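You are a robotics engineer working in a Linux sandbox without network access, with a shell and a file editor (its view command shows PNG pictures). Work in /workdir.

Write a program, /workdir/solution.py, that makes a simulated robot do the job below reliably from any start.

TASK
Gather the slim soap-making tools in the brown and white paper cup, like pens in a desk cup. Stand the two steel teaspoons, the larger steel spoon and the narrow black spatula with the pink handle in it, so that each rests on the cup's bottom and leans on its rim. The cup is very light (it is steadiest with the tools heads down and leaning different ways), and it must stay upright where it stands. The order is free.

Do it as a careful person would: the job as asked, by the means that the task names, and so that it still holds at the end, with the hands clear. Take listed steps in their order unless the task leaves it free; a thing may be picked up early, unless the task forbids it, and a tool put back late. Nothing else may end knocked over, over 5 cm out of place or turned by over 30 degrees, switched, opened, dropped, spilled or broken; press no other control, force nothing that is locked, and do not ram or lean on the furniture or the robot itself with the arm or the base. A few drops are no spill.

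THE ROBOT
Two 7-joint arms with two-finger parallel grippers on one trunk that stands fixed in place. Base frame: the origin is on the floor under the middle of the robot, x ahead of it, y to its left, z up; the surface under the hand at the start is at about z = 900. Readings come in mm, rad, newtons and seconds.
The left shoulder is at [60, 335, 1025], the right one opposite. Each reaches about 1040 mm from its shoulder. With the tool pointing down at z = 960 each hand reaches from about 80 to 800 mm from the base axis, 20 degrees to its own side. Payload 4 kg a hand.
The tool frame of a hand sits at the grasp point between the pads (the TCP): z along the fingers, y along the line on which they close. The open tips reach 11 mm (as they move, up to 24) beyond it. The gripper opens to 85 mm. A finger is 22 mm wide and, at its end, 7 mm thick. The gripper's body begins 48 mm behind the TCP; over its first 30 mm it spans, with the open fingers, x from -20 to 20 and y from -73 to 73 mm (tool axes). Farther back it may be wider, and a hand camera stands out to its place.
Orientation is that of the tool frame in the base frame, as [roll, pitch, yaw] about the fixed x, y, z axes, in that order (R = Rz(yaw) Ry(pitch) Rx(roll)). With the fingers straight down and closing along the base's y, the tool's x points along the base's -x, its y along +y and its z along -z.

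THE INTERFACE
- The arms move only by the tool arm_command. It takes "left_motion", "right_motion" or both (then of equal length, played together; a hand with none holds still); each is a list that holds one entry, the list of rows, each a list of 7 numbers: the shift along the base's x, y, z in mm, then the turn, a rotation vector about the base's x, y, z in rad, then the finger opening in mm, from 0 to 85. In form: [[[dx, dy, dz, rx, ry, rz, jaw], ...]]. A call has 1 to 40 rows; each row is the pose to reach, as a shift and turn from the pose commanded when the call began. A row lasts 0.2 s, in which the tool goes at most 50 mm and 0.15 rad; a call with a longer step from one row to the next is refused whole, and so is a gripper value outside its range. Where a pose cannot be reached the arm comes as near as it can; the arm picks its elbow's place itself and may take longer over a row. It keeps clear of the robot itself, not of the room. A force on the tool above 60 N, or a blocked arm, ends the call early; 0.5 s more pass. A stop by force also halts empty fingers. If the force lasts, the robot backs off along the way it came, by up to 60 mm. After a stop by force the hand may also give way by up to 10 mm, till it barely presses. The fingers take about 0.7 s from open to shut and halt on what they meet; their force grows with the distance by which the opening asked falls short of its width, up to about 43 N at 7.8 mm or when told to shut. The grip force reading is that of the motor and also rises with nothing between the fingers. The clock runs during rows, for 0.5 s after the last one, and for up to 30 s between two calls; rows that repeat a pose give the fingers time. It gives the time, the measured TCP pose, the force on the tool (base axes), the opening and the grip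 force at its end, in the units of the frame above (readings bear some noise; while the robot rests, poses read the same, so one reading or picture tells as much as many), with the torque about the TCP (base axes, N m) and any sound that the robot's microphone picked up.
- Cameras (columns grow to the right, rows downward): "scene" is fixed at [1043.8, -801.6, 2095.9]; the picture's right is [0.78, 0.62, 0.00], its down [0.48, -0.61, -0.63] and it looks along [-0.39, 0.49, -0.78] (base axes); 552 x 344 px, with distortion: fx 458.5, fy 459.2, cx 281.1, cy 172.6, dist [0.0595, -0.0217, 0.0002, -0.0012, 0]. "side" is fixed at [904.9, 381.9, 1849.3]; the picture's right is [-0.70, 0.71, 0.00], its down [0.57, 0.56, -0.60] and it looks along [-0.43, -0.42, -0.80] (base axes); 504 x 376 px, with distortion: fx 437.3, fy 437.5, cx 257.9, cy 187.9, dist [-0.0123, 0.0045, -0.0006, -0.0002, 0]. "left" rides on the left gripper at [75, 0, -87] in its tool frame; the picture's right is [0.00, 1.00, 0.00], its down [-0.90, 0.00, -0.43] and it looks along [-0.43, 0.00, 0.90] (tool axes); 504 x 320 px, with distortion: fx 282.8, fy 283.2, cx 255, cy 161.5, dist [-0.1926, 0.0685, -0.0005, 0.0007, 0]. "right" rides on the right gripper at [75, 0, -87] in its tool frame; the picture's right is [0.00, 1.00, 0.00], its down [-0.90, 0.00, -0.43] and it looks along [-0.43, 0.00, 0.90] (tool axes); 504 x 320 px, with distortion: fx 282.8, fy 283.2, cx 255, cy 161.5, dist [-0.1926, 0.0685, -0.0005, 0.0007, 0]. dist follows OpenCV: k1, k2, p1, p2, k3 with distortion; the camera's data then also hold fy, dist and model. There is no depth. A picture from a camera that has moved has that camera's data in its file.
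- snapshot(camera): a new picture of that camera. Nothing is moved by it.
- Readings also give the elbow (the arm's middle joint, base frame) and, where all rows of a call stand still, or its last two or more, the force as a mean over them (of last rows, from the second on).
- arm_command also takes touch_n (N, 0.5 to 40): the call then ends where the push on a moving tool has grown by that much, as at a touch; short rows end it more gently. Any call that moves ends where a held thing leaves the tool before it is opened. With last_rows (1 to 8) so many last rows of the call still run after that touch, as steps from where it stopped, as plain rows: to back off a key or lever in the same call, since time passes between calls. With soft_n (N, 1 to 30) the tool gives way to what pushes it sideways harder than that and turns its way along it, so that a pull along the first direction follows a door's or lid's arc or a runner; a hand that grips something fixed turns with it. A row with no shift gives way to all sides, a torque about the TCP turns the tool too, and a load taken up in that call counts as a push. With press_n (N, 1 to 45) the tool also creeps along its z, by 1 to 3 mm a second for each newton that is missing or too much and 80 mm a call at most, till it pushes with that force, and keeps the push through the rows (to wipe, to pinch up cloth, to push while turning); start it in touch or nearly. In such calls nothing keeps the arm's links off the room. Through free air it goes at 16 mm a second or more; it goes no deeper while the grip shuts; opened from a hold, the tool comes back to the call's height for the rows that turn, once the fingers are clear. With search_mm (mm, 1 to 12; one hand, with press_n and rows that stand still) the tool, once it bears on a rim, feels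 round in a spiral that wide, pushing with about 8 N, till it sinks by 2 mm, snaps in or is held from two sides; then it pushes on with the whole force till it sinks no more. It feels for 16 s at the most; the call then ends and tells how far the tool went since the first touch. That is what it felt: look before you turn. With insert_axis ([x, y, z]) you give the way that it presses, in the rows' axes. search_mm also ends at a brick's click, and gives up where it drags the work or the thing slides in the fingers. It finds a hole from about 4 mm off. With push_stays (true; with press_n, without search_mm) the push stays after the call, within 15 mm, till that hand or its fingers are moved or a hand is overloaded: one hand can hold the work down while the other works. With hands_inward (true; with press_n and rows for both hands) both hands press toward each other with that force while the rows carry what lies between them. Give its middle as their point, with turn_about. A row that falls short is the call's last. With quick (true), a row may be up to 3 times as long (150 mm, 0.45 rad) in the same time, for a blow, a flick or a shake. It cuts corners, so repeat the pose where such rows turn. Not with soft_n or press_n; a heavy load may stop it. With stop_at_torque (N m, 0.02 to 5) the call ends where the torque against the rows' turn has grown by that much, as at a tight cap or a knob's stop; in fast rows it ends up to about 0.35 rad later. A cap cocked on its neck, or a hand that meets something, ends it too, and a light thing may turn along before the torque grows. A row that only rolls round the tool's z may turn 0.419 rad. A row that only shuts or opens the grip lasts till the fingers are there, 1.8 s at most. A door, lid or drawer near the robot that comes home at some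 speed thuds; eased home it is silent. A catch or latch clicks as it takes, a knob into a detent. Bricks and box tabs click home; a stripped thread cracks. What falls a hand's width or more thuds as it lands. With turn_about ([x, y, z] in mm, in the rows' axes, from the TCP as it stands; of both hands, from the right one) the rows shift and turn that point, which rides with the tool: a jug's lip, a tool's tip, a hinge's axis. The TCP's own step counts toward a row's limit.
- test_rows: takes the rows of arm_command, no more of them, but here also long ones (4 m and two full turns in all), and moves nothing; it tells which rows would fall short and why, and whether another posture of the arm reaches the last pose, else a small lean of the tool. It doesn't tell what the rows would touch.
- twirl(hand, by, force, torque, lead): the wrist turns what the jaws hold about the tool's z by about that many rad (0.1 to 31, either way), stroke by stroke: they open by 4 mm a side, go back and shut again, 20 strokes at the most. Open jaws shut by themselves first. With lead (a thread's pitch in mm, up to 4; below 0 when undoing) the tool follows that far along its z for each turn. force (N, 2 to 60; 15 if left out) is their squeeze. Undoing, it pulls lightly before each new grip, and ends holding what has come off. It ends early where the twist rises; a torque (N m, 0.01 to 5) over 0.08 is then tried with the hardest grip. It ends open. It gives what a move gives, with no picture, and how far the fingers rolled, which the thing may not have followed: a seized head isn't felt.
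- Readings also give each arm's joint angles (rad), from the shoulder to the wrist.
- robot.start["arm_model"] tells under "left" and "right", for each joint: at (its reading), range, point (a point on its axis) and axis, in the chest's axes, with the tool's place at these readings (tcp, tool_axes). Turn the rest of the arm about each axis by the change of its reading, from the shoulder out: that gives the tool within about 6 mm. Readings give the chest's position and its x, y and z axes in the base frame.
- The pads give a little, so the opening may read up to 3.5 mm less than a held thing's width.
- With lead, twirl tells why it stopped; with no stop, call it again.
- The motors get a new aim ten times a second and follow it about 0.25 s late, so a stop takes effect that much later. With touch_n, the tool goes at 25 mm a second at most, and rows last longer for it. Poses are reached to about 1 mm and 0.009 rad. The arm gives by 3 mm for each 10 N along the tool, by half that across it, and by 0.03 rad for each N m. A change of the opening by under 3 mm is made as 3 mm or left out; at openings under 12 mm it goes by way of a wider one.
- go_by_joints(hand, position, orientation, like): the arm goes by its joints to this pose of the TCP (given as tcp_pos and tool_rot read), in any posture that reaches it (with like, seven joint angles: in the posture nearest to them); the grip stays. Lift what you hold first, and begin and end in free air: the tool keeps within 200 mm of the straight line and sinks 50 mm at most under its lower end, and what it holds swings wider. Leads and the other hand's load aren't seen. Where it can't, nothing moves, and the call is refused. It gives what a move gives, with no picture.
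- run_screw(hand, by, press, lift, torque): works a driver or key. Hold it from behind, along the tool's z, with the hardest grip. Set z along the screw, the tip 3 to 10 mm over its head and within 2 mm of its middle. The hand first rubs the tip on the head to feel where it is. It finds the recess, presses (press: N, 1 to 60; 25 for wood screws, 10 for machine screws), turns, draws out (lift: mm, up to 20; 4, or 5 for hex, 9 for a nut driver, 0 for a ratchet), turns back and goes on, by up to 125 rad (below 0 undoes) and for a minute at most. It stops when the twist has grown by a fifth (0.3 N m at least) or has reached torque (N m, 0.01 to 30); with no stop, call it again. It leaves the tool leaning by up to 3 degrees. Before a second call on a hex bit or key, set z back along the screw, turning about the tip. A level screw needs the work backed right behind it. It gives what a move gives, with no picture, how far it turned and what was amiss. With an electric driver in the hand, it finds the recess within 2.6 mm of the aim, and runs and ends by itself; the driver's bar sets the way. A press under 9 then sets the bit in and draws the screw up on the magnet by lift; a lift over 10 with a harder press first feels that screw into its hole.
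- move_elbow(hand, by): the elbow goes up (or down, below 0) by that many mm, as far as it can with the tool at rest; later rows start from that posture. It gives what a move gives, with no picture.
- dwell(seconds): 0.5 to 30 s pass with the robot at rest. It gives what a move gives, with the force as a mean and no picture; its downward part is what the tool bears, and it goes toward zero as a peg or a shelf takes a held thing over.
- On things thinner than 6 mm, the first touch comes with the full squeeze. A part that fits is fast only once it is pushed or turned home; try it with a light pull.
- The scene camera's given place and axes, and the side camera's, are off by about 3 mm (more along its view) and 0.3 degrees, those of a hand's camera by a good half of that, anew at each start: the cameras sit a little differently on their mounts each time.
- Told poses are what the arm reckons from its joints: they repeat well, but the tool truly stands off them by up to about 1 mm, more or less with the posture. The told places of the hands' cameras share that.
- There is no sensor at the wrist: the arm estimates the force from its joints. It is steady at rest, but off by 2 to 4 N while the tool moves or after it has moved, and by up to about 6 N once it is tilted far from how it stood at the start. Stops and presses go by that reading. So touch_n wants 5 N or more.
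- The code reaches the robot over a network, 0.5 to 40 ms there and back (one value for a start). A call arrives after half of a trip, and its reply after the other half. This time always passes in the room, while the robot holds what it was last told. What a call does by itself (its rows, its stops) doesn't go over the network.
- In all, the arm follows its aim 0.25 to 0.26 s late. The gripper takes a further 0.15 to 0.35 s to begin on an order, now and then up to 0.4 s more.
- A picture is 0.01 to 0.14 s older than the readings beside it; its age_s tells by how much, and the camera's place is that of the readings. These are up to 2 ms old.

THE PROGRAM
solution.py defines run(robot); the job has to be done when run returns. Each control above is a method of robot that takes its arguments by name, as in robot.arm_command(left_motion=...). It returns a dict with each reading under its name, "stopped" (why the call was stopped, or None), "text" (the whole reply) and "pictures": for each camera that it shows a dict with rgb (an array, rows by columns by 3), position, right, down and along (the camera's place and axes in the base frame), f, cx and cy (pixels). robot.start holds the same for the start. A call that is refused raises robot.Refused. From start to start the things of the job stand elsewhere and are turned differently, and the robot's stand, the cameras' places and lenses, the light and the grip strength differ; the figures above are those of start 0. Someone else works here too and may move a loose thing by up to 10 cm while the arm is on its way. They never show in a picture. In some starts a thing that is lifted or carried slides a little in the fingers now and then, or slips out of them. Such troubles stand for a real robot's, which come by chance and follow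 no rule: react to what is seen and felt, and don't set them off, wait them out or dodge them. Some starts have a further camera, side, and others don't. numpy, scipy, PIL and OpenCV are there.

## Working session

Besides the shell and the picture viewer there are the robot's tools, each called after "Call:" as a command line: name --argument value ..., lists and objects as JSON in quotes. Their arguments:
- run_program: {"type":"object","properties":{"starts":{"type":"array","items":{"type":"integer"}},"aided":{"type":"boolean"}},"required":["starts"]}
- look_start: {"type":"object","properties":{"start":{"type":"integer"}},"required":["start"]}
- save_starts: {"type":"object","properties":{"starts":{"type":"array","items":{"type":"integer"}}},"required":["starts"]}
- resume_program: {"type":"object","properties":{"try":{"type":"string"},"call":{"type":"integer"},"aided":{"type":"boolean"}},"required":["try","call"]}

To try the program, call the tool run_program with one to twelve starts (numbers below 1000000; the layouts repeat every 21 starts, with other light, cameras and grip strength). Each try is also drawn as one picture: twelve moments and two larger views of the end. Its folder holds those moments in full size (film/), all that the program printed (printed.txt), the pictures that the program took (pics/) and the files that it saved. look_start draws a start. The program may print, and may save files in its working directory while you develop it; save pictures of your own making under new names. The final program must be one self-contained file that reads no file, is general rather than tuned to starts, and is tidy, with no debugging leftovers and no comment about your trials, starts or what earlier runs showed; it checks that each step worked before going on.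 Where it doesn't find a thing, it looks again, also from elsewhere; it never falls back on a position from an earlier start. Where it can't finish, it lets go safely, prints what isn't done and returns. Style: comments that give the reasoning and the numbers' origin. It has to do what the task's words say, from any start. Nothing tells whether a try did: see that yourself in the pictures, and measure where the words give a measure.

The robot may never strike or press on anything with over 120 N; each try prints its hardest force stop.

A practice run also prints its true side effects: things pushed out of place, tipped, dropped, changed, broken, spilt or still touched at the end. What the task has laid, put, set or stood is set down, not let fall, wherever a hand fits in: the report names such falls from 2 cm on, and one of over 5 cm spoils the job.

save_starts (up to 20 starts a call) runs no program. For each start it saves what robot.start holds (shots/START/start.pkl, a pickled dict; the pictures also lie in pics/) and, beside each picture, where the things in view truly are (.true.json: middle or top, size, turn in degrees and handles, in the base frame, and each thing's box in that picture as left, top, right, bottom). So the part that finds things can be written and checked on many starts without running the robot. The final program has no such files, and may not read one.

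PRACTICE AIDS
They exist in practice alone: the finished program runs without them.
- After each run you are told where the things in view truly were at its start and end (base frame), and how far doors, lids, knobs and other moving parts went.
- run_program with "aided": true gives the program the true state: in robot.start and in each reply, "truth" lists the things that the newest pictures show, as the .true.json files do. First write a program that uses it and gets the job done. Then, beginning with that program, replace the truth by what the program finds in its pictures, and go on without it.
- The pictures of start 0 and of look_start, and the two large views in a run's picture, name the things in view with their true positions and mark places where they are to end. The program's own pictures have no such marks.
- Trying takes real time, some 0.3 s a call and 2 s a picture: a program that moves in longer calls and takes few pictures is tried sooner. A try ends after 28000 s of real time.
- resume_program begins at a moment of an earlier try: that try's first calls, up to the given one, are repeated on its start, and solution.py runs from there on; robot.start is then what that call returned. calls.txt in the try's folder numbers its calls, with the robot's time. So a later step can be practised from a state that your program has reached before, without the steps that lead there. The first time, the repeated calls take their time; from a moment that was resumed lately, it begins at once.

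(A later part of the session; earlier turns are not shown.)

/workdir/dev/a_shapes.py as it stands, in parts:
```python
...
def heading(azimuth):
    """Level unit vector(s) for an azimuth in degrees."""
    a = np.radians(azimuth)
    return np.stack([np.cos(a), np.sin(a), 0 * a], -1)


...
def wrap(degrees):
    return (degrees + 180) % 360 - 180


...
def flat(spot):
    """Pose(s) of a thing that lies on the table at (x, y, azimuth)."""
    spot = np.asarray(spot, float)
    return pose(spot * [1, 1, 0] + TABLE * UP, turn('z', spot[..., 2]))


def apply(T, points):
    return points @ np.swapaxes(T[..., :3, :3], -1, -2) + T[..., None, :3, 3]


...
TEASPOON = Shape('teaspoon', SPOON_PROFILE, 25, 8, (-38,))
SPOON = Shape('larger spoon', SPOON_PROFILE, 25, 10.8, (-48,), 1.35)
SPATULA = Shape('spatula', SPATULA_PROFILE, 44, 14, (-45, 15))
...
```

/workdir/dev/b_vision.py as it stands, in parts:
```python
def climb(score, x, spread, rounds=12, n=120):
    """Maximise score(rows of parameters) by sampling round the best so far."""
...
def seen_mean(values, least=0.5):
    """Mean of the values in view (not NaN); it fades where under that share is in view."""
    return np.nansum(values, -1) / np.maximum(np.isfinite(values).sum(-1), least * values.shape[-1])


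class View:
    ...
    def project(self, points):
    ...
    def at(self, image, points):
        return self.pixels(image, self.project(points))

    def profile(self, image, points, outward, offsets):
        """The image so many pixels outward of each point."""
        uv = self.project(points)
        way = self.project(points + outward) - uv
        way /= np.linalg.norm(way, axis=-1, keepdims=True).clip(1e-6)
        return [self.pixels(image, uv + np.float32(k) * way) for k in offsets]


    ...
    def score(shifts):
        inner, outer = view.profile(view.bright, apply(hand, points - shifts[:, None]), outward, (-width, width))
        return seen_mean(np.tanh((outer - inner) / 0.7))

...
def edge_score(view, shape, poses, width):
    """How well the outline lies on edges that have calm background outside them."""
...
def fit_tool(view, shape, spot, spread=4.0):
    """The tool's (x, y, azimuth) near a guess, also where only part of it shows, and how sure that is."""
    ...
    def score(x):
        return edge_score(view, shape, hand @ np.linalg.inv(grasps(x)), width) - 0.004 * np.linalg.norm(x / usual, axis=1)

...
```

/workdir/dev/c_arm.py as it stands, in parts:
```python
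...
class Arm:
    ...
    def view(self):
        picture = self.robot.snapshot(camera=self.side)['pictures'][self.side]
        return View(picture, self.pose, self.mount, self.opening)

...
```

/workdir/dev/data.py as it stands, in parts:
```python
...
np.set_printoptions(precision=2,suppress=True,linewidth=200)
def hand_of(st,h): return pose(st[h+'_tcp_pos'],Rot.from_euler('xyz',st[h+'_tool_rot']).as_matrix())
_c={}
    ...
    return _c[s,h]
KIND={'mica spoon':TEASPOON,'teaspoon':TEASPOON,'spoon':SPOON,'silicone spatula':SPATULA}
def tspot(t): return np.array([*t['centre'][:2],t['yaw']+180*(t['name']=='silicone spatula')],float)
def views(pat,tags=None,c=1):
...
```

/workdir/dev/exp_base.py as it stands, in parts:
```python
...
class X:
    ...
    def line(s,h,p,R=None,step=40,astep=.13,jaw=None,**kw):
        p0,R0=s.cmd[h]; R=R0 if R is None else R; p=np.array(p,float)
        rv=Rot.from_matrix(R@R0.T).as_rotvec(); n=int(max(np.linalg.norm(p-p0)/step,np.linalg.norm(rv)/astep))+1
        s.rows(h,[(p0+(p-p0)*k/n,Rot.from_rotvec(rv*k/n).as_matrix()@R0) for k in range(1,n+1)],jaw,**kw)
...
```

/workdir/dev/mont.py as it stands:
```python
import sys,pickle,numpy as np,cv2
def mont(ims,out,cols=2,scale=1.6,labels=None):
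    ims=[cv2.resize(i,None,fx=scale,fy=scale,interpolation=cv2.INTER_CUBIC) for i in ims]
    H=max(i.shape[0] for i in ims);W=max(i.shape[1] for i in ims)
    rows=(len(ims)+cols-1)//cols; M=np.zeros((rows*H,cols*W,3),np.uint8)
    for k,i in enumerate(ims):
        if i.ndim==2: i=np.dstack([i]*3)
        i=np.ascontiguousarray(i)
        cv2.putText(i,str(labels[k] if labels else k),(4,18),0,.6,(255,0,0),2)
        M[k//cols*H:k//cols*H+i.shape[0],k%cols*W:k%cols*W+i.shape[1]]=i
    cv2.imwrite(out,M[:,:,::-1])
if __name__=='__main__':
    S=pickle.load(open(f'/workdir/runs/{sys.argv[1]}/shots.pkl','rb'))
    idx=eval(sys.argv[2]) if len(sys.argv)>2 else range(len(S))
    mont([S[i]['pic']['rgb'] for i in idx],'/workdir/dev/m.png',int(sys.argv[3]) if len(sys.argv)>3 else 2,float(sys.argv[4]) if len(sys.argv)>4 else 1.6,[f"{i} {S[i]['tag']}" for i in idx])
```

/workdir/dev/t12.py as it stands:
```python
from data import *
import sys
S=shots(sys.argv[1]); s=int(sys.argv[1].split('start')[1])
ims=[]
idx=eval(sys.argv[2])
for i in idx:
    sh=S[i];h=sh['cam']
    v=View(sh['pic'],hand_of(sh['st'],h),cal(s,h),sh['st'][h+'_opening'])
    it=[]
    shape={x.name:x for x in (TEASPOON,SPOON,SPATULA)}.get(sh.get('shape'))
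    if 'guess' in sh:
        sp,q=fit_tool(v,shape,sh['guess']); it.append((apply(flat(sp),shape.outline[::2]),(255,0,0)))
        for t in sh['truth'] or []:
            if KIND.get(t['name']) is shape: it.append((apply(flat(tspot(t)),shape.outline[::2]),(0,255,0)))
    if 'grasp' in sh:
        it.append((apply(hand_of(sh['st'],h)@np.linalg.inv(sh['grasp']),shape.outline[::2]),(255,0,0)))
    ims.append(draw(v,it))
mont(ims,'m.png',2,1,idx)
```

View /workdir/dev/m.png

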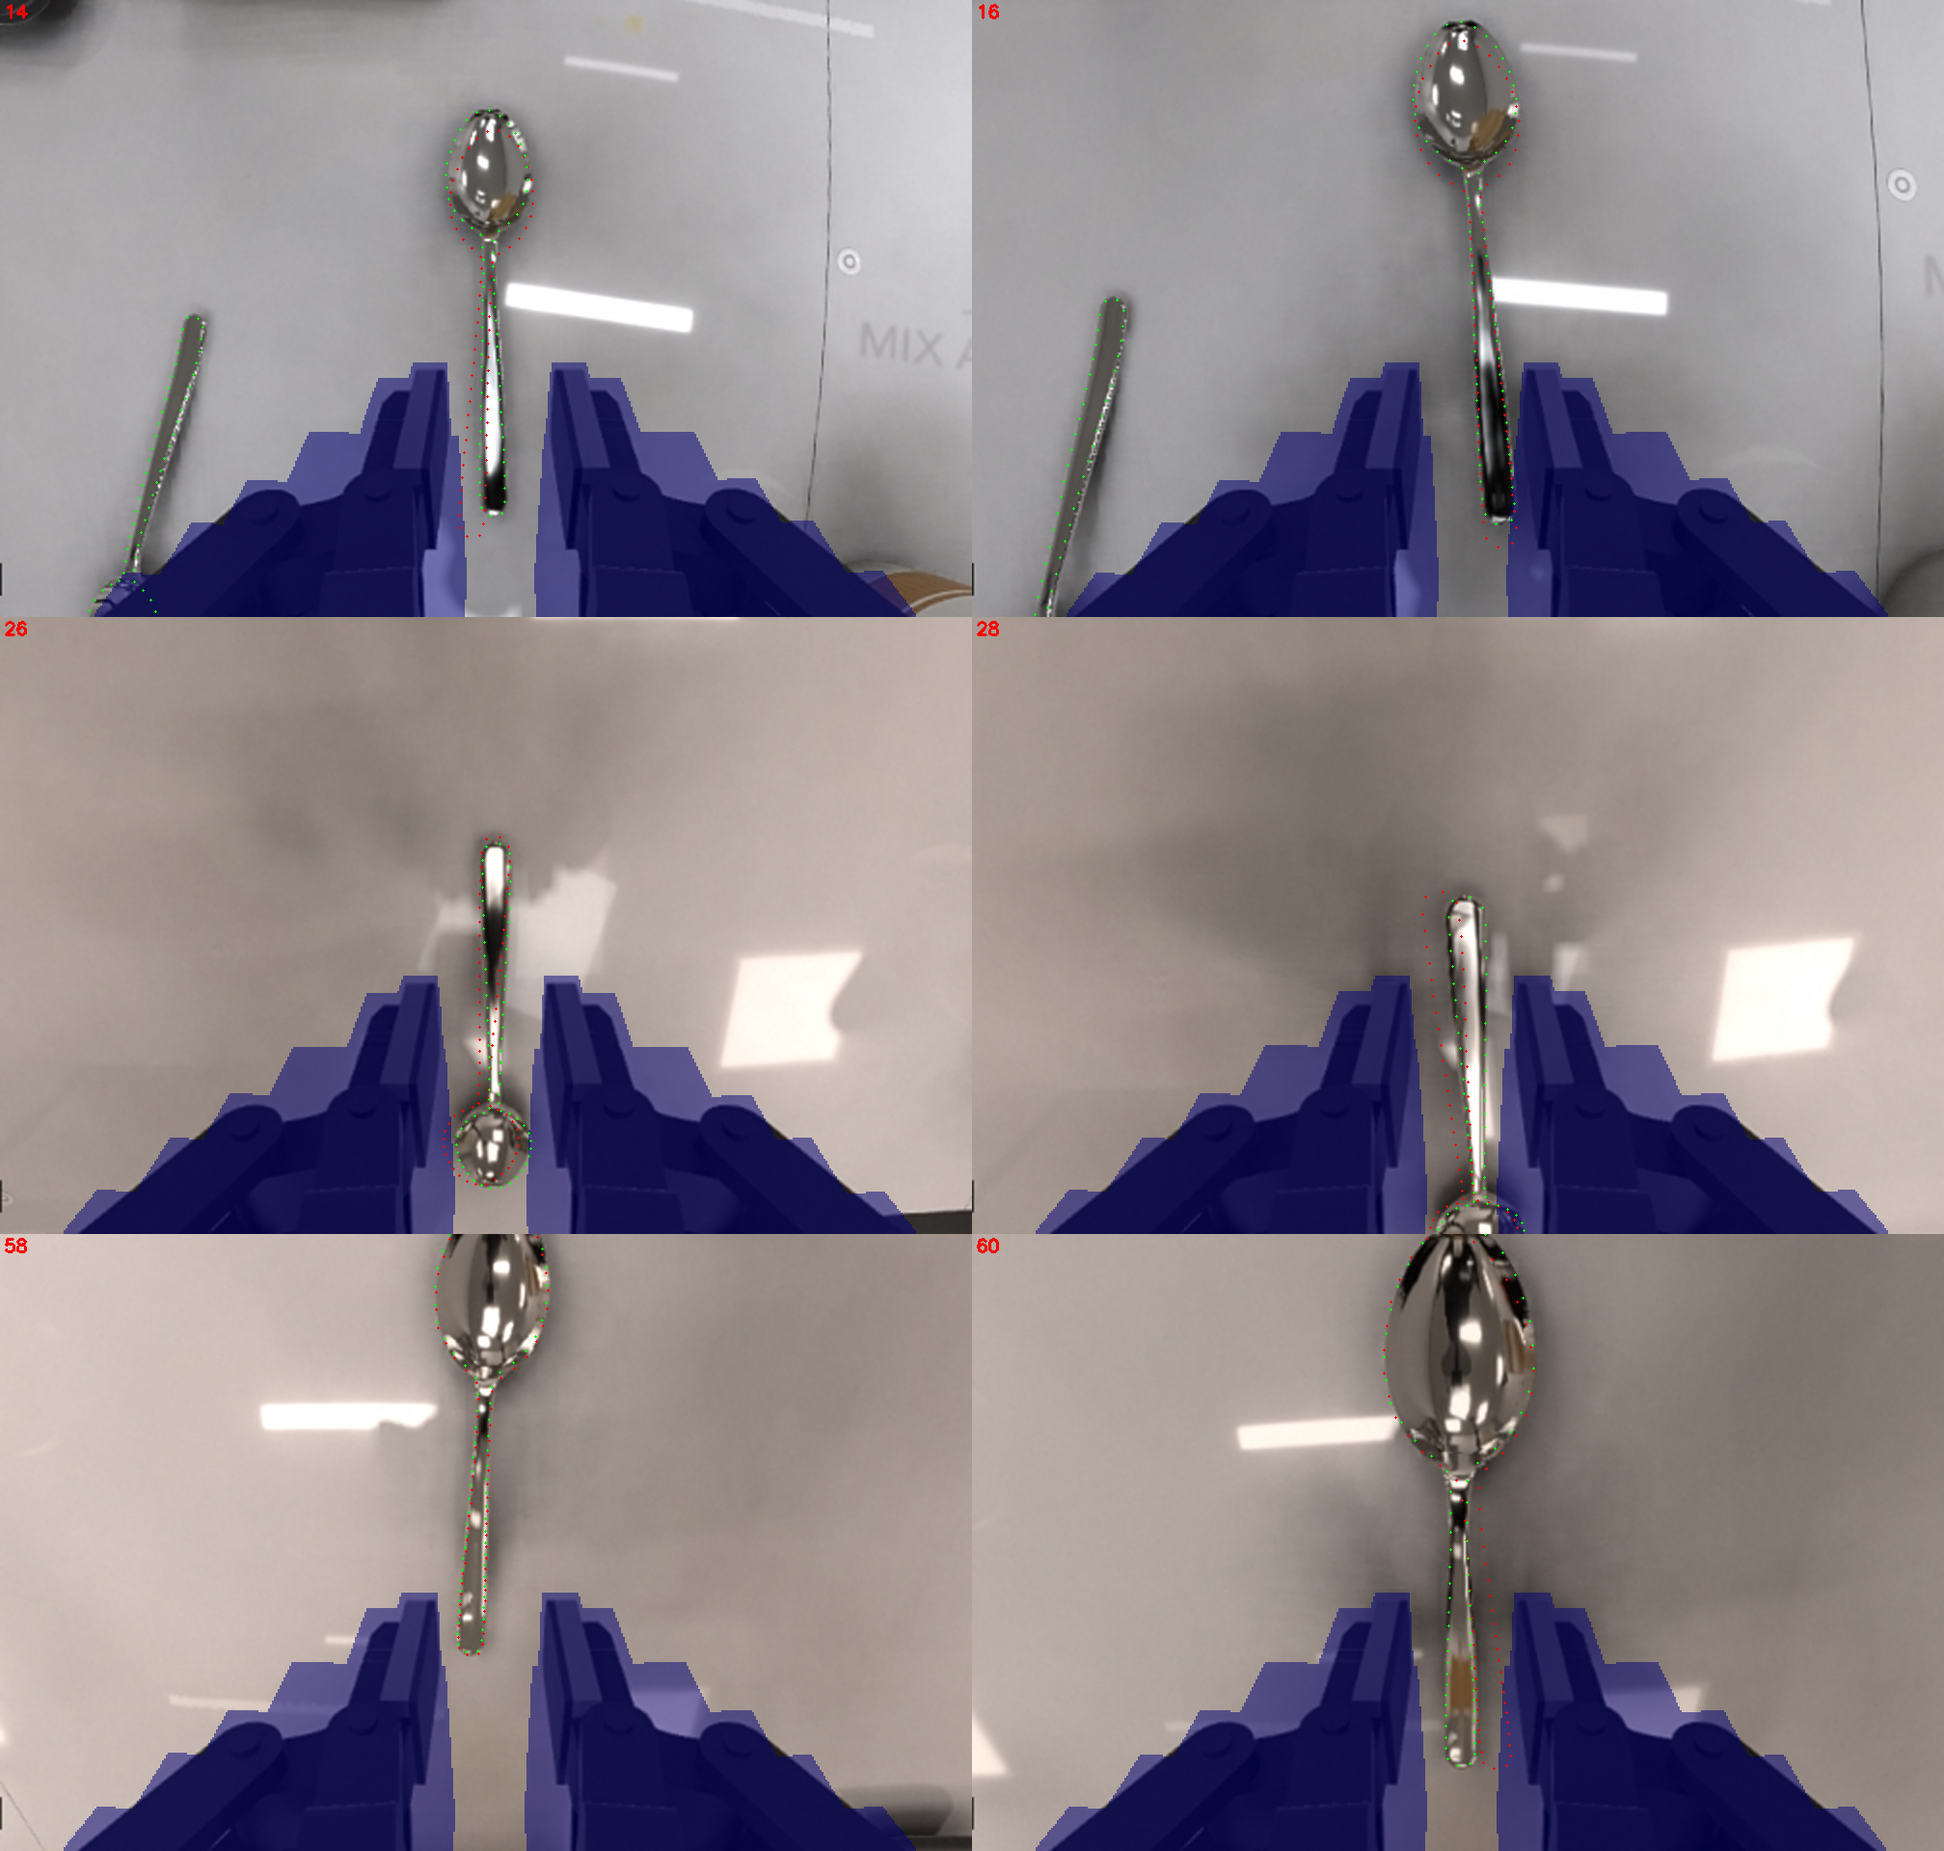

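```bash
cd /workdir/dev; cat > t13.py <<'E'
from data import *
import sys
D=[]
for run,i,s,sh,v in views('012*',['watch']):
    if 'guess' not in sh: continue
    shape={x.name:x for x in (TEASPOON,SPOON,SPATULA)}[sh['shape']]
    ts=[tspot(t) for t in sh['truth'] or [] if KIND.get(t['name']) is shape]
    if not ts: continue
    t=min(ts,key=lambda t:np.hypot(*(t-sh['guess'])[:2]))
    key=(run,sh['shape'],tuple(np.round(np.array(sh['st'][sh['cam']+'_tcp_pos'])/6)),round(sh['st'][sh['cam']+'_tool_rot'][1],1))
    if key in [d[0] for d in D]: continue
    D.append((key,i,shape,v,sh['guess'],t))
print(len(D))
def escore(view,shape,poses,width):
    a,b,c,d=view.profile(view.bright,apply(poses,shape.outline),shape.outward@np.swapaxes(poses[:,:3,:3],1,2),(-width-1.5,-width,width,width+2))
    step=np.tanh(np.maximum(np.abs(c-b),0.7*np.abs(c-a))/0.3)
    return seen_mean(step-np.tanh(np.abs(d-c)/0.3),0.3)
def search(score,spot,spread):
    rng=np.random.default_rng(0)
    tries=spot+rng.normal(size=(1500,3))*[spread,spread,spread*.7]
    sc=np.concatenate([score(flat(t),2) for t in np.split(tries,5)])
    res=[]
    for t in tries[np.argsort(-sc)[:3]]:
        t,_=climb(lambda s:score(flat(s),1.5),t,[1.5,1.5,1],5,64)
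        res.append(climb(lambda s:score(flat(s),1),t,[.5,.5,.4],5,64))
    return max(res,key=lambda r:r[1])
def err(a,t):
    d=heading(t[2]); e=np.r_[(a-t)[:2],0]; return np.array([e@d,np.cross(d,e)[2],wrap(a[2]-t[2])])
for key,i,shape,v,g,t in D:
    t0=time.time()
    a=search(lambda P,w:edge_score(v,shape,P,w),g,5)
    t1=time.time()-t0
    b=search(lambda P,w:escore(v,shape,P,w),g,5)
    c=fit_tool(v,shape,g)
    print(key[0][-6:],i,shape.name[:3],'old',err(c[0],t).round(1),'| edge',err(a[0],t).round(1),round(a[1],2),'| e2',err(b[0],t).round(1),round(b[1],2),'%.2fs'%t1)
E
python t13.py
```

```text
39
start0 14 tea old [-7.4  2.2 -4.6] | edge [ 0.5 -0.6 -0.1] 0.39 | e2 [ 0.4 -0.8 -0.4] 0.46 0.06s
start0 16 tea old [-6.5 -0.1 -0.2] | edge [ 0.5 -0.4 -0.4] 0.47 | e2 [ 0.2 -0.6 -0.9] 0.47 0.06s
start0 18 tea old [ 0.7 -0.3 -0.3] | edge [ 0.7 -0.3 -0.4] 0.5 | e2 [ 0.6 -0.5 -0.3] 0.48 0.06s
start0 19 tea old [ 0.6 -0.3 -0.4] | edge [ 0.6 -0.3 -0.4] 0.49 | e2 [ 0.5 -0.5 -0.4] 0.48 0.06s
start0 20 tea old [ 0.5 -0.2 -0.2] | edge [ 0.6 -0.3 -0.2] 0.48 | e2 [ 0.6 -0.5 -0.6] 0.44 0.06s
start0 26 tea old [-2.2 -2.9 -2.4] | edge [-0.3 -0.5 -0.1] 0.36 | e2 [ 1.  -0.3 -0. ] 0.46 0.06s
start0 28 tea old [-1.3 -3.8  1.9] | edge [ 3.8  2.8 -3.4] 0.48 | e2 [0.3 0.3 1.5] 0.46 0.06s
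start0 42 tea old [-2.5 -1.9 -2.7] | edge [-2.4 -1.8 -2.8] 0.29 | e2 [ 0.8 -0.1 -0.5] 0.48 0.06s
start0 52 tea old [-5.8 -3.1  2.3] | edge [ 9.5  3.4 -3.1] 0.55 | e2 [-6.   0.1  1.5] 0.46 0.06s
start0 54 tea old [-2.6 -3.4 -1.4] | edge [-1.8 -3.2 -1. ] 0.23 | e2 [1.2 0.3 0.5] 0.43 0.06s
start0 56 tea old [-9.2 -3.5  3.5] | edge [-6.2  3.3 -2.4] 0.41 | e2 [0.3 0.7 0.6] 0.5 0.06s
start0 58 tea old [-1.3 -0.4  0.1] | edge [-1.2 -0.4  0.1] 0.34 | e2 [-1.4 -0.5  0.2] 0.48 0.06s
start0 60 tea old [-1.5 -4.3  5.5] | edge [ 0.3  0.4 -0.7] 0.33 | e2 [ 0.4 -0.7  0.5] 0.39 0.05s
start0 62 tea old [-0.3  0.6 -0.7] | edge [-0.5  0.5 -0.4] 0.33 | e2 [ 0.8 -0.3  0.1] 0.41 0.05s
start0 74 tea old [ 0.2 -0.2  0.1] | edge [ 0.2 -0.2  0.1] 0.35 | e2 [ 1.5 -0.4 -0. ] 0.45 0.06s
start0 82 tea old [-0.5  0.4 -0.8] | edge [-0.6  0.3 -0.6] 0.34 | e2 [ 0.5 -0.5  0.2] 0.45 0.05s
start0 108 tea old [-1.7 -4.5  5.5] | edge [-0.   0.3 -0.7] 0.32 | e2 [12.7 -0.1  0.4] 0.43 0.05s
start0 187 lar old [-8.3 -1.1 -0.1] | edge [ 0.7 -1.  -0.3] 0.56 | e2 [ 1.1 -0.7 -0.5] 0.44 0.05s
start0 189 lar old [-10.   -1.2  -0.6] | edge [-0.2 -0.9 -0.1] 0.52 | e2 [-1.2 -1.5 -0.9] 0.44 0.05s
start0 190 lar old [-10.4  -1.2  -0.6] | edge [-0.5 -0.9 -0. ] 0.51 | e2 [-1.6 -1.6 -1. ] 0.46 0.06s
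start0 195 spa old [-2.2  2.6 -0.5] | edge [ 2.3 -5.5  1.4] 0.6 | e2 [ 5.7 11.2 -1.9] 0.66 0.05s
start0 196 spa old [-1.9  2.5 -0.5] | edge [ 3.1 -5.6  1.4] 0.6 | e2 [ 4.1 11.1 -1.9] 0.65 0.06s
start0 197 spa old [-1.6  1.9 -0.6] | edge [ 4.3 -5.5  1.6] 0.5 | e2 [-3.1  0.5 -0.1] 0.66 0.06s
start0 200 spa old [3.6 0.8 0.1] | edge [0.4 0.9 0.1] 0.41 | e2 [ 4.1 -1.5  0.4] 0.54 0.06s
start0 202 spa old [-0.9  0.8  0.2] | edge [ 8.8 -6.8  2.3] 0.42 | e2 [ 5.4 -1.2  0.3] 0.57 0.06s
start0 204 spa old [3.5 1.  0.1] | edge [3.5 0.9 0. ] 0.45 | e2 [ 3.9 -1.4  0.3] 0.55 0.06s
start0 214 spa old [-1.6  0.8  0.2] | edge [-1.5  0.8  0.2] 0.44 | e2 [ 3.2 -1.2  0.3] 0.53 0.05s
start2 14 tea old [-0.  -0.2 -0.4] | edge [-0.1 -0.2 -0.3] 0.6 | e2 [ 1.2 -0.1 -0.6] 0.57 0.06s
start2 16 tea old [ 0.1 -0.1 -0.6] | edge [ 0.2 -0.1 -0.6] 0.56 | e2 [ 0.2 -0.1 -0.5] 0.53 0.06s
start2 17 tea old [ 0.4 -0.1 -0.6] | edge [ 0.4 -0.2 -0.6] 0.53 | e2 [ 0.5 -0.1 -0.4] 0.53 0.06s
start2 21 tea old [ 0.2 -0.1  0. ] | edge [ 0.2 -0.   0.1] 0.56 | e2 [ 0.4 -0.   0.2] 0.55 0.05s
start2 22 tea old [ 0.1 -0.3  0. ] | edge [ 0.3 -0.3  0.1] 0.55 | e2 [ 0.4 -0.3  0.1] 0.54 0.06s
start2 28 tea old [-0.3  0.  -0.5] | edge [-0.3 -0.  -0.5] 0.45 | e2 [-0.4  0.2 -0.8] 0.57 0.06s
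start2 31 tea old [-0.1 -0.2 -0.2] | edge [-0.1 -0.2 -0.2] 0.47 | e2 [-0.1  0.1 -0.8] 0.49 0.06s
start2 37 lar old [ 0.4 -0.2  0.1] | edge [ 0.3 -0.1  0.2] 0.5 | e2 [-1.2  0.7  0.7] 0.51 0.06s
start2 39 lar old [-6.7 -1.  -0.6] | edge [-0.1 -0.3  0.1] 0.41 | e2 [-2.4  0.2  0.6] 0.46 0.06s
start2 45 spa old [-0.7  1.4 -0.5] | edge [ 2.3  1.1 -0.7] 0.35 | e2 [-0.1  2.7 -1.5] 0.39 0.06s
start2 46 spa old [-1.5  1.4 -0.5] | edge [-1.1  1.4 -0.6] 0.34 | e2 [-0.9  2.7 -1.4] 0.37 0.06s
start2 47 spa old [-2.6  1.4 -0.4] | edge [ 7.4 -6.3  1.7] 0.39 | e2 [-0.3 -0.6 -0.2] 0.51 0.06s
```

```bash
cd /workdir/dev; grep -v watch ../runs/012_start0/log.txt | cut -c1-220 | tail -48; python t12.py 012_start2 "[18,24,25,26,42,43,50,51]"
```

```text
 302.6 regrasp 0.69 left 0.0 -17.0 [530. 250. -90.] #137
 323.9 setback the teaspoon does not keep still #153
 326.0 fill teaspoon 3.99 left 26 else 0.0 0.14 #153
 326.0 regrasp 0.68 left 0.0 -17.0 [530. 250. -90.] #153
 348.2 setback the teaspoon does not keep still #170
 350.3 fill teaspoon 4.14 left 26 else 0.0 0.15 #170
 350.3 regrasp 0.7 left 0.0 -17.0 [530. 250. -90.] #170
 371.6 setback the teaspoon does not keep still #186
 371.6 fill larger spoon 0.04 right 38 else 0.0 0.03 #186
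 384.6 STOP arm_command stopped in row 11 (right hand): the force on the tool changed by as much as was asked; the
 384.6 touch -0.78 True #190
 387.6 shut right open 11.8 true-est(tool axes) [10.5  1.3 -0.7] tilt -0.48 q [ 0.7  0.6  0.   1.7  0.7  1.1 -2.1] #191
 389.8 entry 2.4 [-1.   0.1  0.   1.5 -0.4  1.5 -1.8] 0 [ 350.1  -69.  1164. ] #191
 395.0 cup [480.7   5.7] 0.93 err [-2.3 -0.3] #192
 395.0 held [-7.2  1.2 -1.9 -0.2 -1.3] 0.56 right open 11.8 true-est(tool axes) [ 3.4  0.7 -3.4] tilt 0.19 q [-0.9  0.1  0.2  1.5 -0.4  1.5 -1.8] #192
 397.1 over (0.5524143578901967, array([ 0.5, -0.6, -3.7, -1.4,  0.4])) right open 11.8 true-est(tool axes) [ 3.   0.7 -2.2] tilt -0.37 q [-1.2  0.4  0.2  1.5 -1.1  1.5 -1.3] #193
 404.5 down False 0.29 [ 455.    16.3 1001.3] right open 11.8 true-est(tool axes) [ 3.3  1.  -3. ] tilt -0.2 q [-1.2  0.5  0.2  1.7 -1.2  1.4 -1. ] 
           cup [483.0, 6.0] tilt 0 | teas r30 az-37 z69 foot-2 t81 | spoo r27 az160 z94 foot-1 t100 #193
 405.9 released 
           cup [483.0, 6.0] tilt 0 | teas r30 az-37 z69 foot-2 t81 | spoo r33 az164 z93 foot-1 t104 #193
 409.8 cup [480.8   5.4] 0.93 err [-2.2 -0.6] #194
 409.8 after 
           cup [483.0, 6.0] tilt 0 | teas r30 az-37 z69 foot-2 t81 | spoo r33 az164 z93 foot-1 t104 #194
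 409.8 fill spatula inf left 35 else 0.0 0.97 #194
 409.8 regrasp 2.16 right -54.0 -32.05 [ 630. -300.  -90.] #194
 409.8 route via right lack 0.0 [-0.8  0.1  0.2  1.5 -0.4  1.5 -1.8] [-0.4  0.5  0.1  1.  -0.2  1.3 -1.6] [-0.1  1.  -0.   0.6  0.8  1.  -1.1]
 425.1 STOP arm_command stopped in row 12 (right hand): the force on the tool changed by as much as was asked; the
 425.1 touch -0.71 True #198
 427.9 shut right open 14.1 true-est(tool axes) [ 2.7 -1.4 -2.4] tilt -0.05 q [-0.   1.1  0.1  0.9  0.9  0.8 -1.5] #199
 441.3 fill spatula 0.4 right 35 else 0.0 0.14 #199
 472.3 setback the spatula does not keep still #215
 474.5 fill spatula 0.31 right 35 else 0.0 0.08 #215
 496.6 setback the spatula does not keep still #232
 498.7 fill spatula 0.31 right 35 else 0.0 0.08 #232
 520.3 setback the spatula does not keep still #248
 522.5 fill spatula 0.31 right 35 else 0.0 0.08 #248
 544.0 setback the spatula does not keep still #264
 546.2 fill spatula 0.31 right 35 else 0.0 0.08 #264
 567.9 setback the spatula does not keep still #280
 570.0 fill spatula 0.31 right 35 else 0.0 0.08 #280
 591.7 setback the spatula does not keep still #296
 593.8 fill spatula 0.31 right 35 else 0.0 0.08 #296
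 615.5 setback the spatula does not keep still #312
 617.6 fill spatula 0.31 right 35 else 0.0 0.08 #312
 639.0 setback the spatula does not keep still #328
 641.2 fill spatula 0.31 right 35 else 0.0 0.08 #328
 662.9 setback the spatula does not keep still #344
 667.9 END real 740 cup [483.0, 6.0] tilt 0 | teas r30 az-37 z69 foot-2 t81 | spoo r33 az164 z93 foot-1 t104
```

View /workdir/dev/m.png

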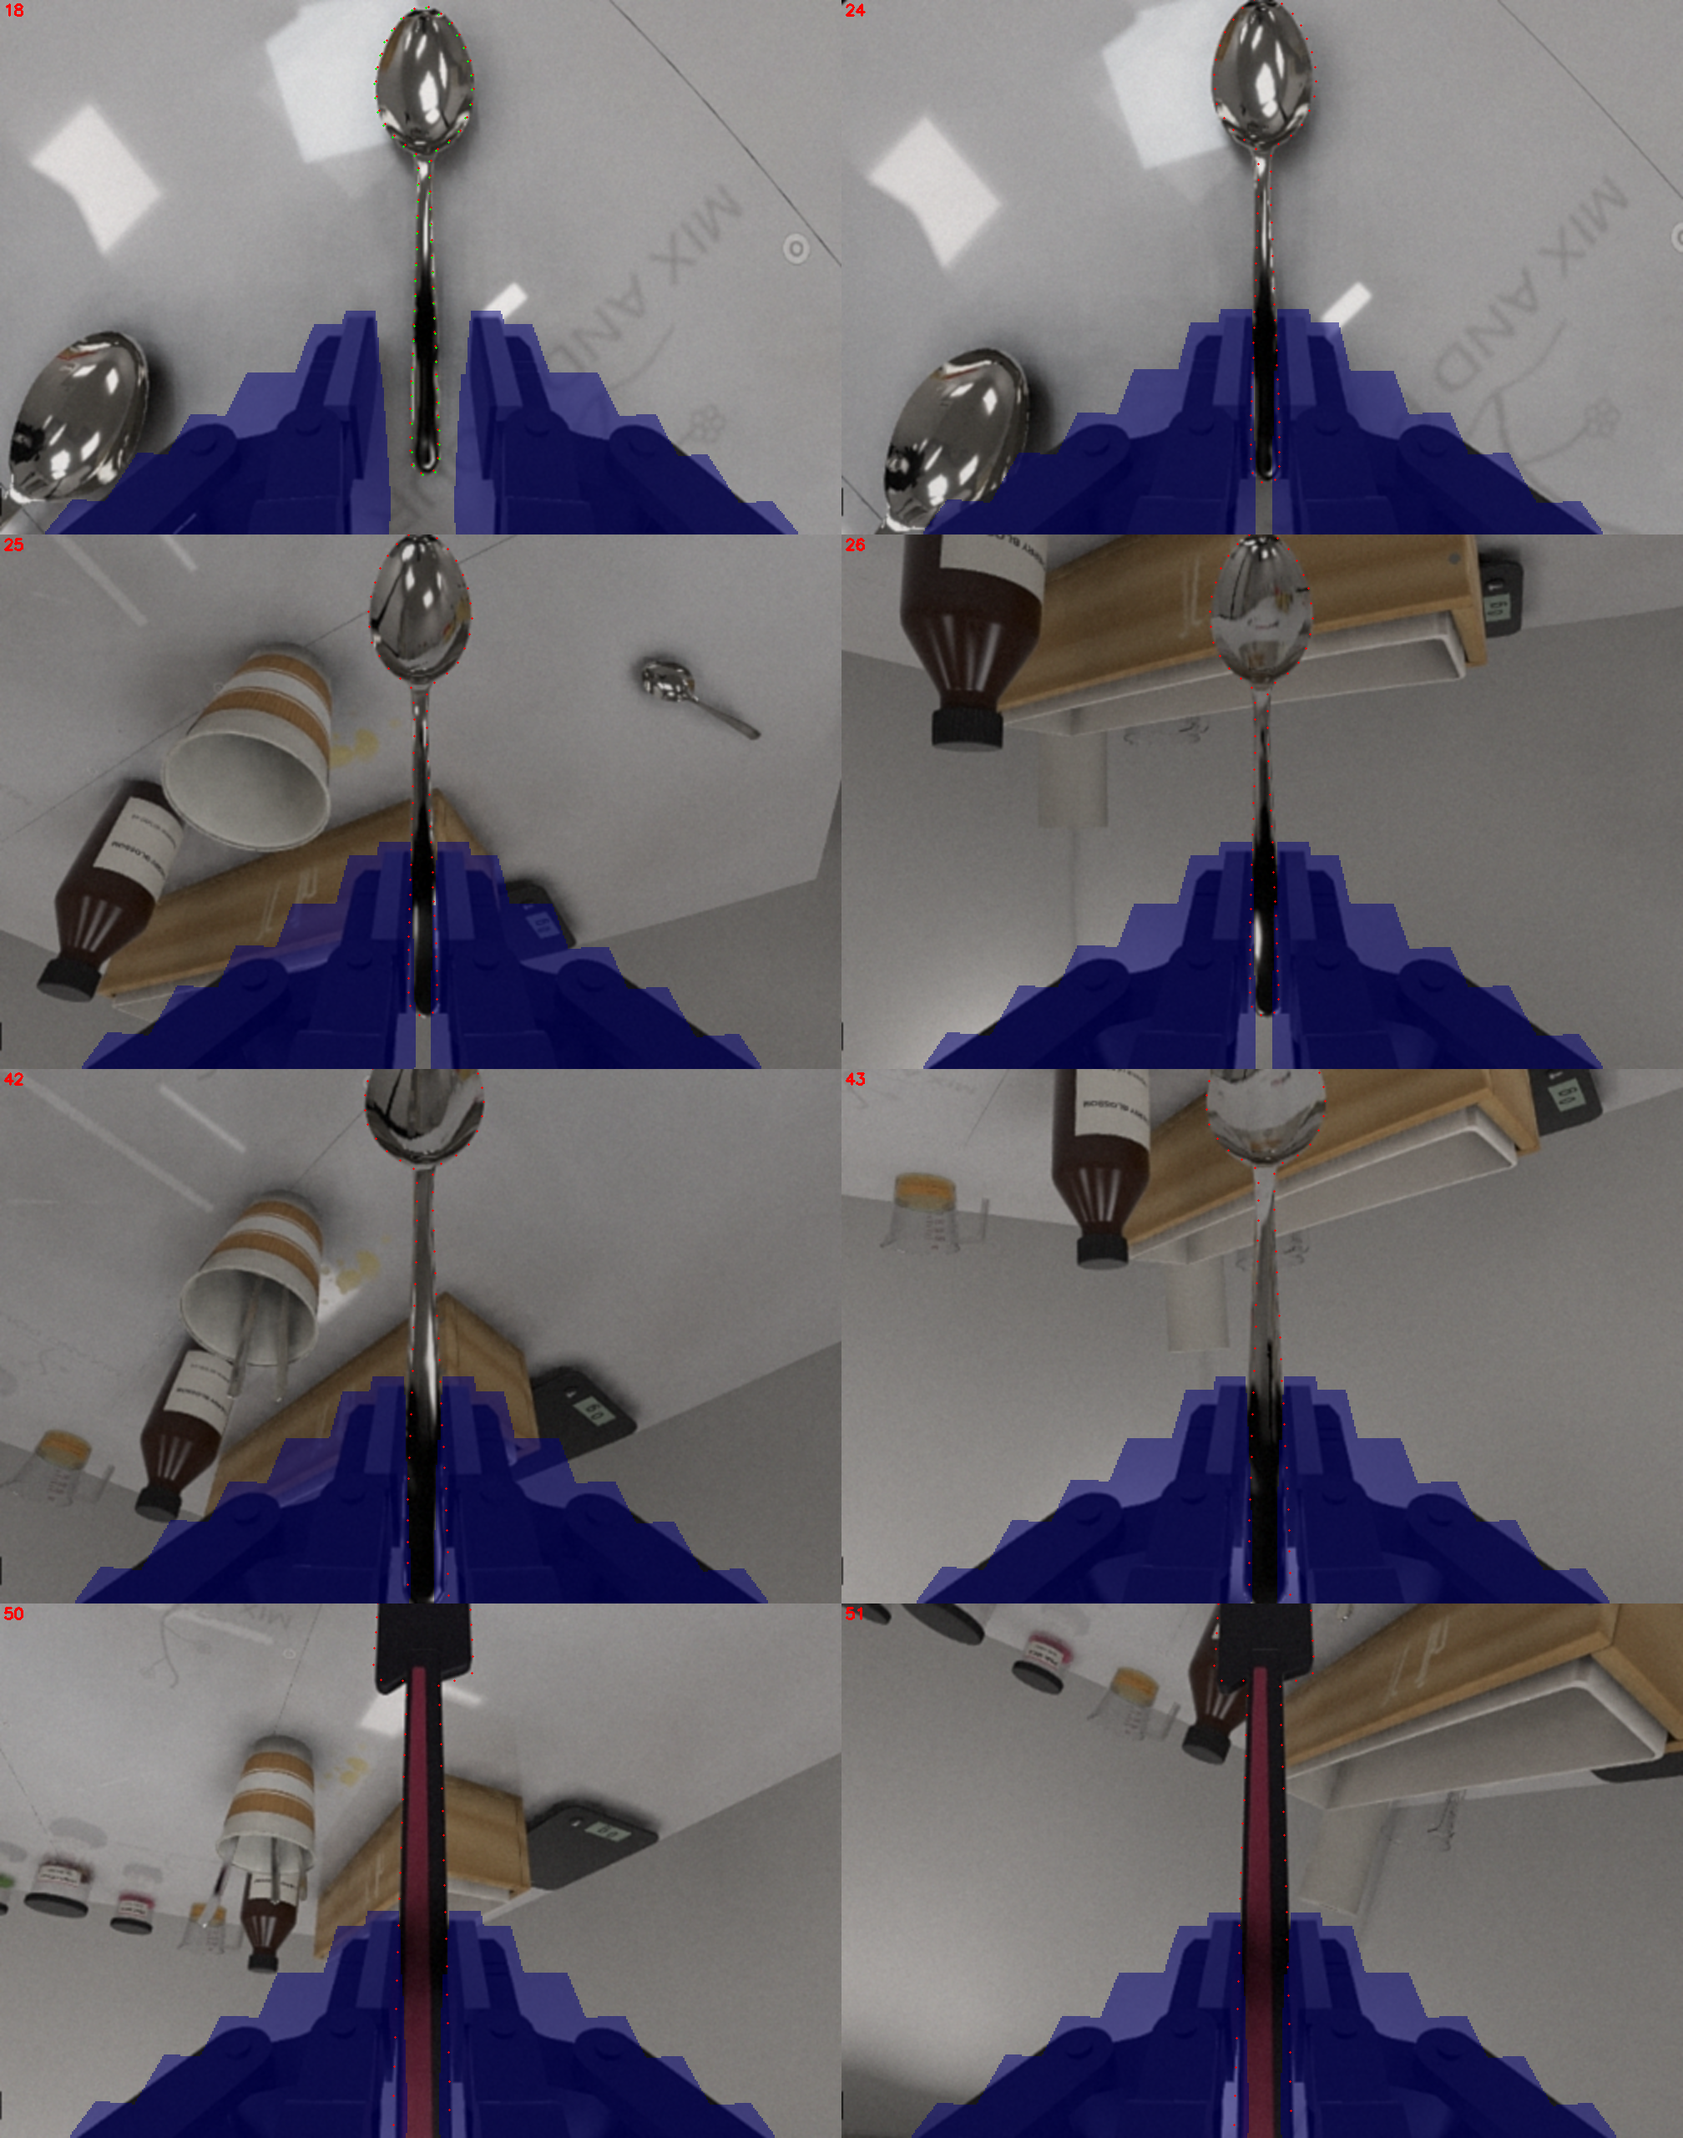

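```bash
cd /workdir/dev; sed -n 30,60p ../runs/012_start2/calls.txt | cut -c1-200; cat > t14.py <<'E'
from data import *
ims=[]
L=[]
for run,i,s,sh,v in views('01[12]*'):
    if sh['cam'] not in('left','right'): continue
    t=[t for t in sh['truth'] or [] if t['name']=='silicone spatula']
    if not t or t[0]['centre'][2]>910: continue
    T=flat(tspot(t[0])); P=apply(T,SPATULA.outline)
    vis=np.isfinite(v.at(v.bright,P[None])[0]).mean(); d=np.linalg.norm(v.pos-T[:3,3]); el=(v.pos[2]-900)/d
    L.append((vis,d,el,run,i,T,v))
good=sorted([l for l in L if l[0]>.97 and l[2]>.85],key=lambda l:l[1])[:3]+[l for l in L if (l[3],l[4]) in(('012_start0',200),('012_start2',45),('012_start0',195))]
for vis,d,el,run,i,T,v in good:
    print(run,i,vis,d,el)
    X,Y=np.meshgrid(np.arange(-130,130,1/7),np.arange(28,-28,-1/7))
    uv=v.project(apply(T,np.stack([X,Y,0*X+5],-1).reshape(-1,3))).reshape(*X.shape,2)
    im=cv2.remap(v.lens['rgb'],uv,None,cv2.INTER_CUBIC); im=(255*(im/255.)**.6).astype(np.uint8)
    for g in range(-120,130,10): cv2.line(im,((g+130)*7,0),((g+130)*7,15),(0,0,255)); cv2.putText(im,str(g),((g+130)*7,26),0,.4,(255,0,0))
    for p in SPATULA.outline: cv2.circle(im,(int((p[0]+130)*7),int((28-p[1])*7)),2,(0,255,0),-1)
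    ims.append(im)
mont(ims,'m.png',1,1)
E
python t14.py
```

```text
30 79.9 s go_by_joints
31 79.9 s test_rows
32 81.7 s arm_command
33 81.7 s snapshot
34 82.5 s arm_command
35 82.5 s snapshot
36 84.1 s arm_command
37 84.1 s snapshot
38 84.9 s arm_command
39 84.9 s snapshot
40 85.7 s arm_command
41 85.7 s snapshot
42 88.5 s arm_command
43 89.2 s arm_command
44 89.9 s arm_command
45 91.5 s arm_command
46 92.8 s arm_command
47 93.7 s arm_command
48 93.7 s test_rows
49 94.8 s arm_command
50 96.6 s go_by_joints
51 96.6 s test_rows
52 97.9 s arm_command
53 97.9 s snapshot
54 98.7 s arm_command
55 98.7 s snapshot
56 100.3 s arm_command
57 100.3 s snapshot
58 101.2 s arm_command
59 101.2 s snapshot
60 101.9 s arm_command
011_start15 11 1.0 335.44802261301606 0.902417636415713
011_start15 5 1.0 429.0868486074557 0.9852629339265304
012_start0 9 1.0 429.91641857896263 0.9693858251045059
012_start0 195 0.4714285714285714 183.03630690389352 0.9996885109341425
012_start0 200 0.95 191.48655177978964 0.9789581011438696
012_start2 45 0.9285714285714286 186.96048199679353 0.9806761057238634
```

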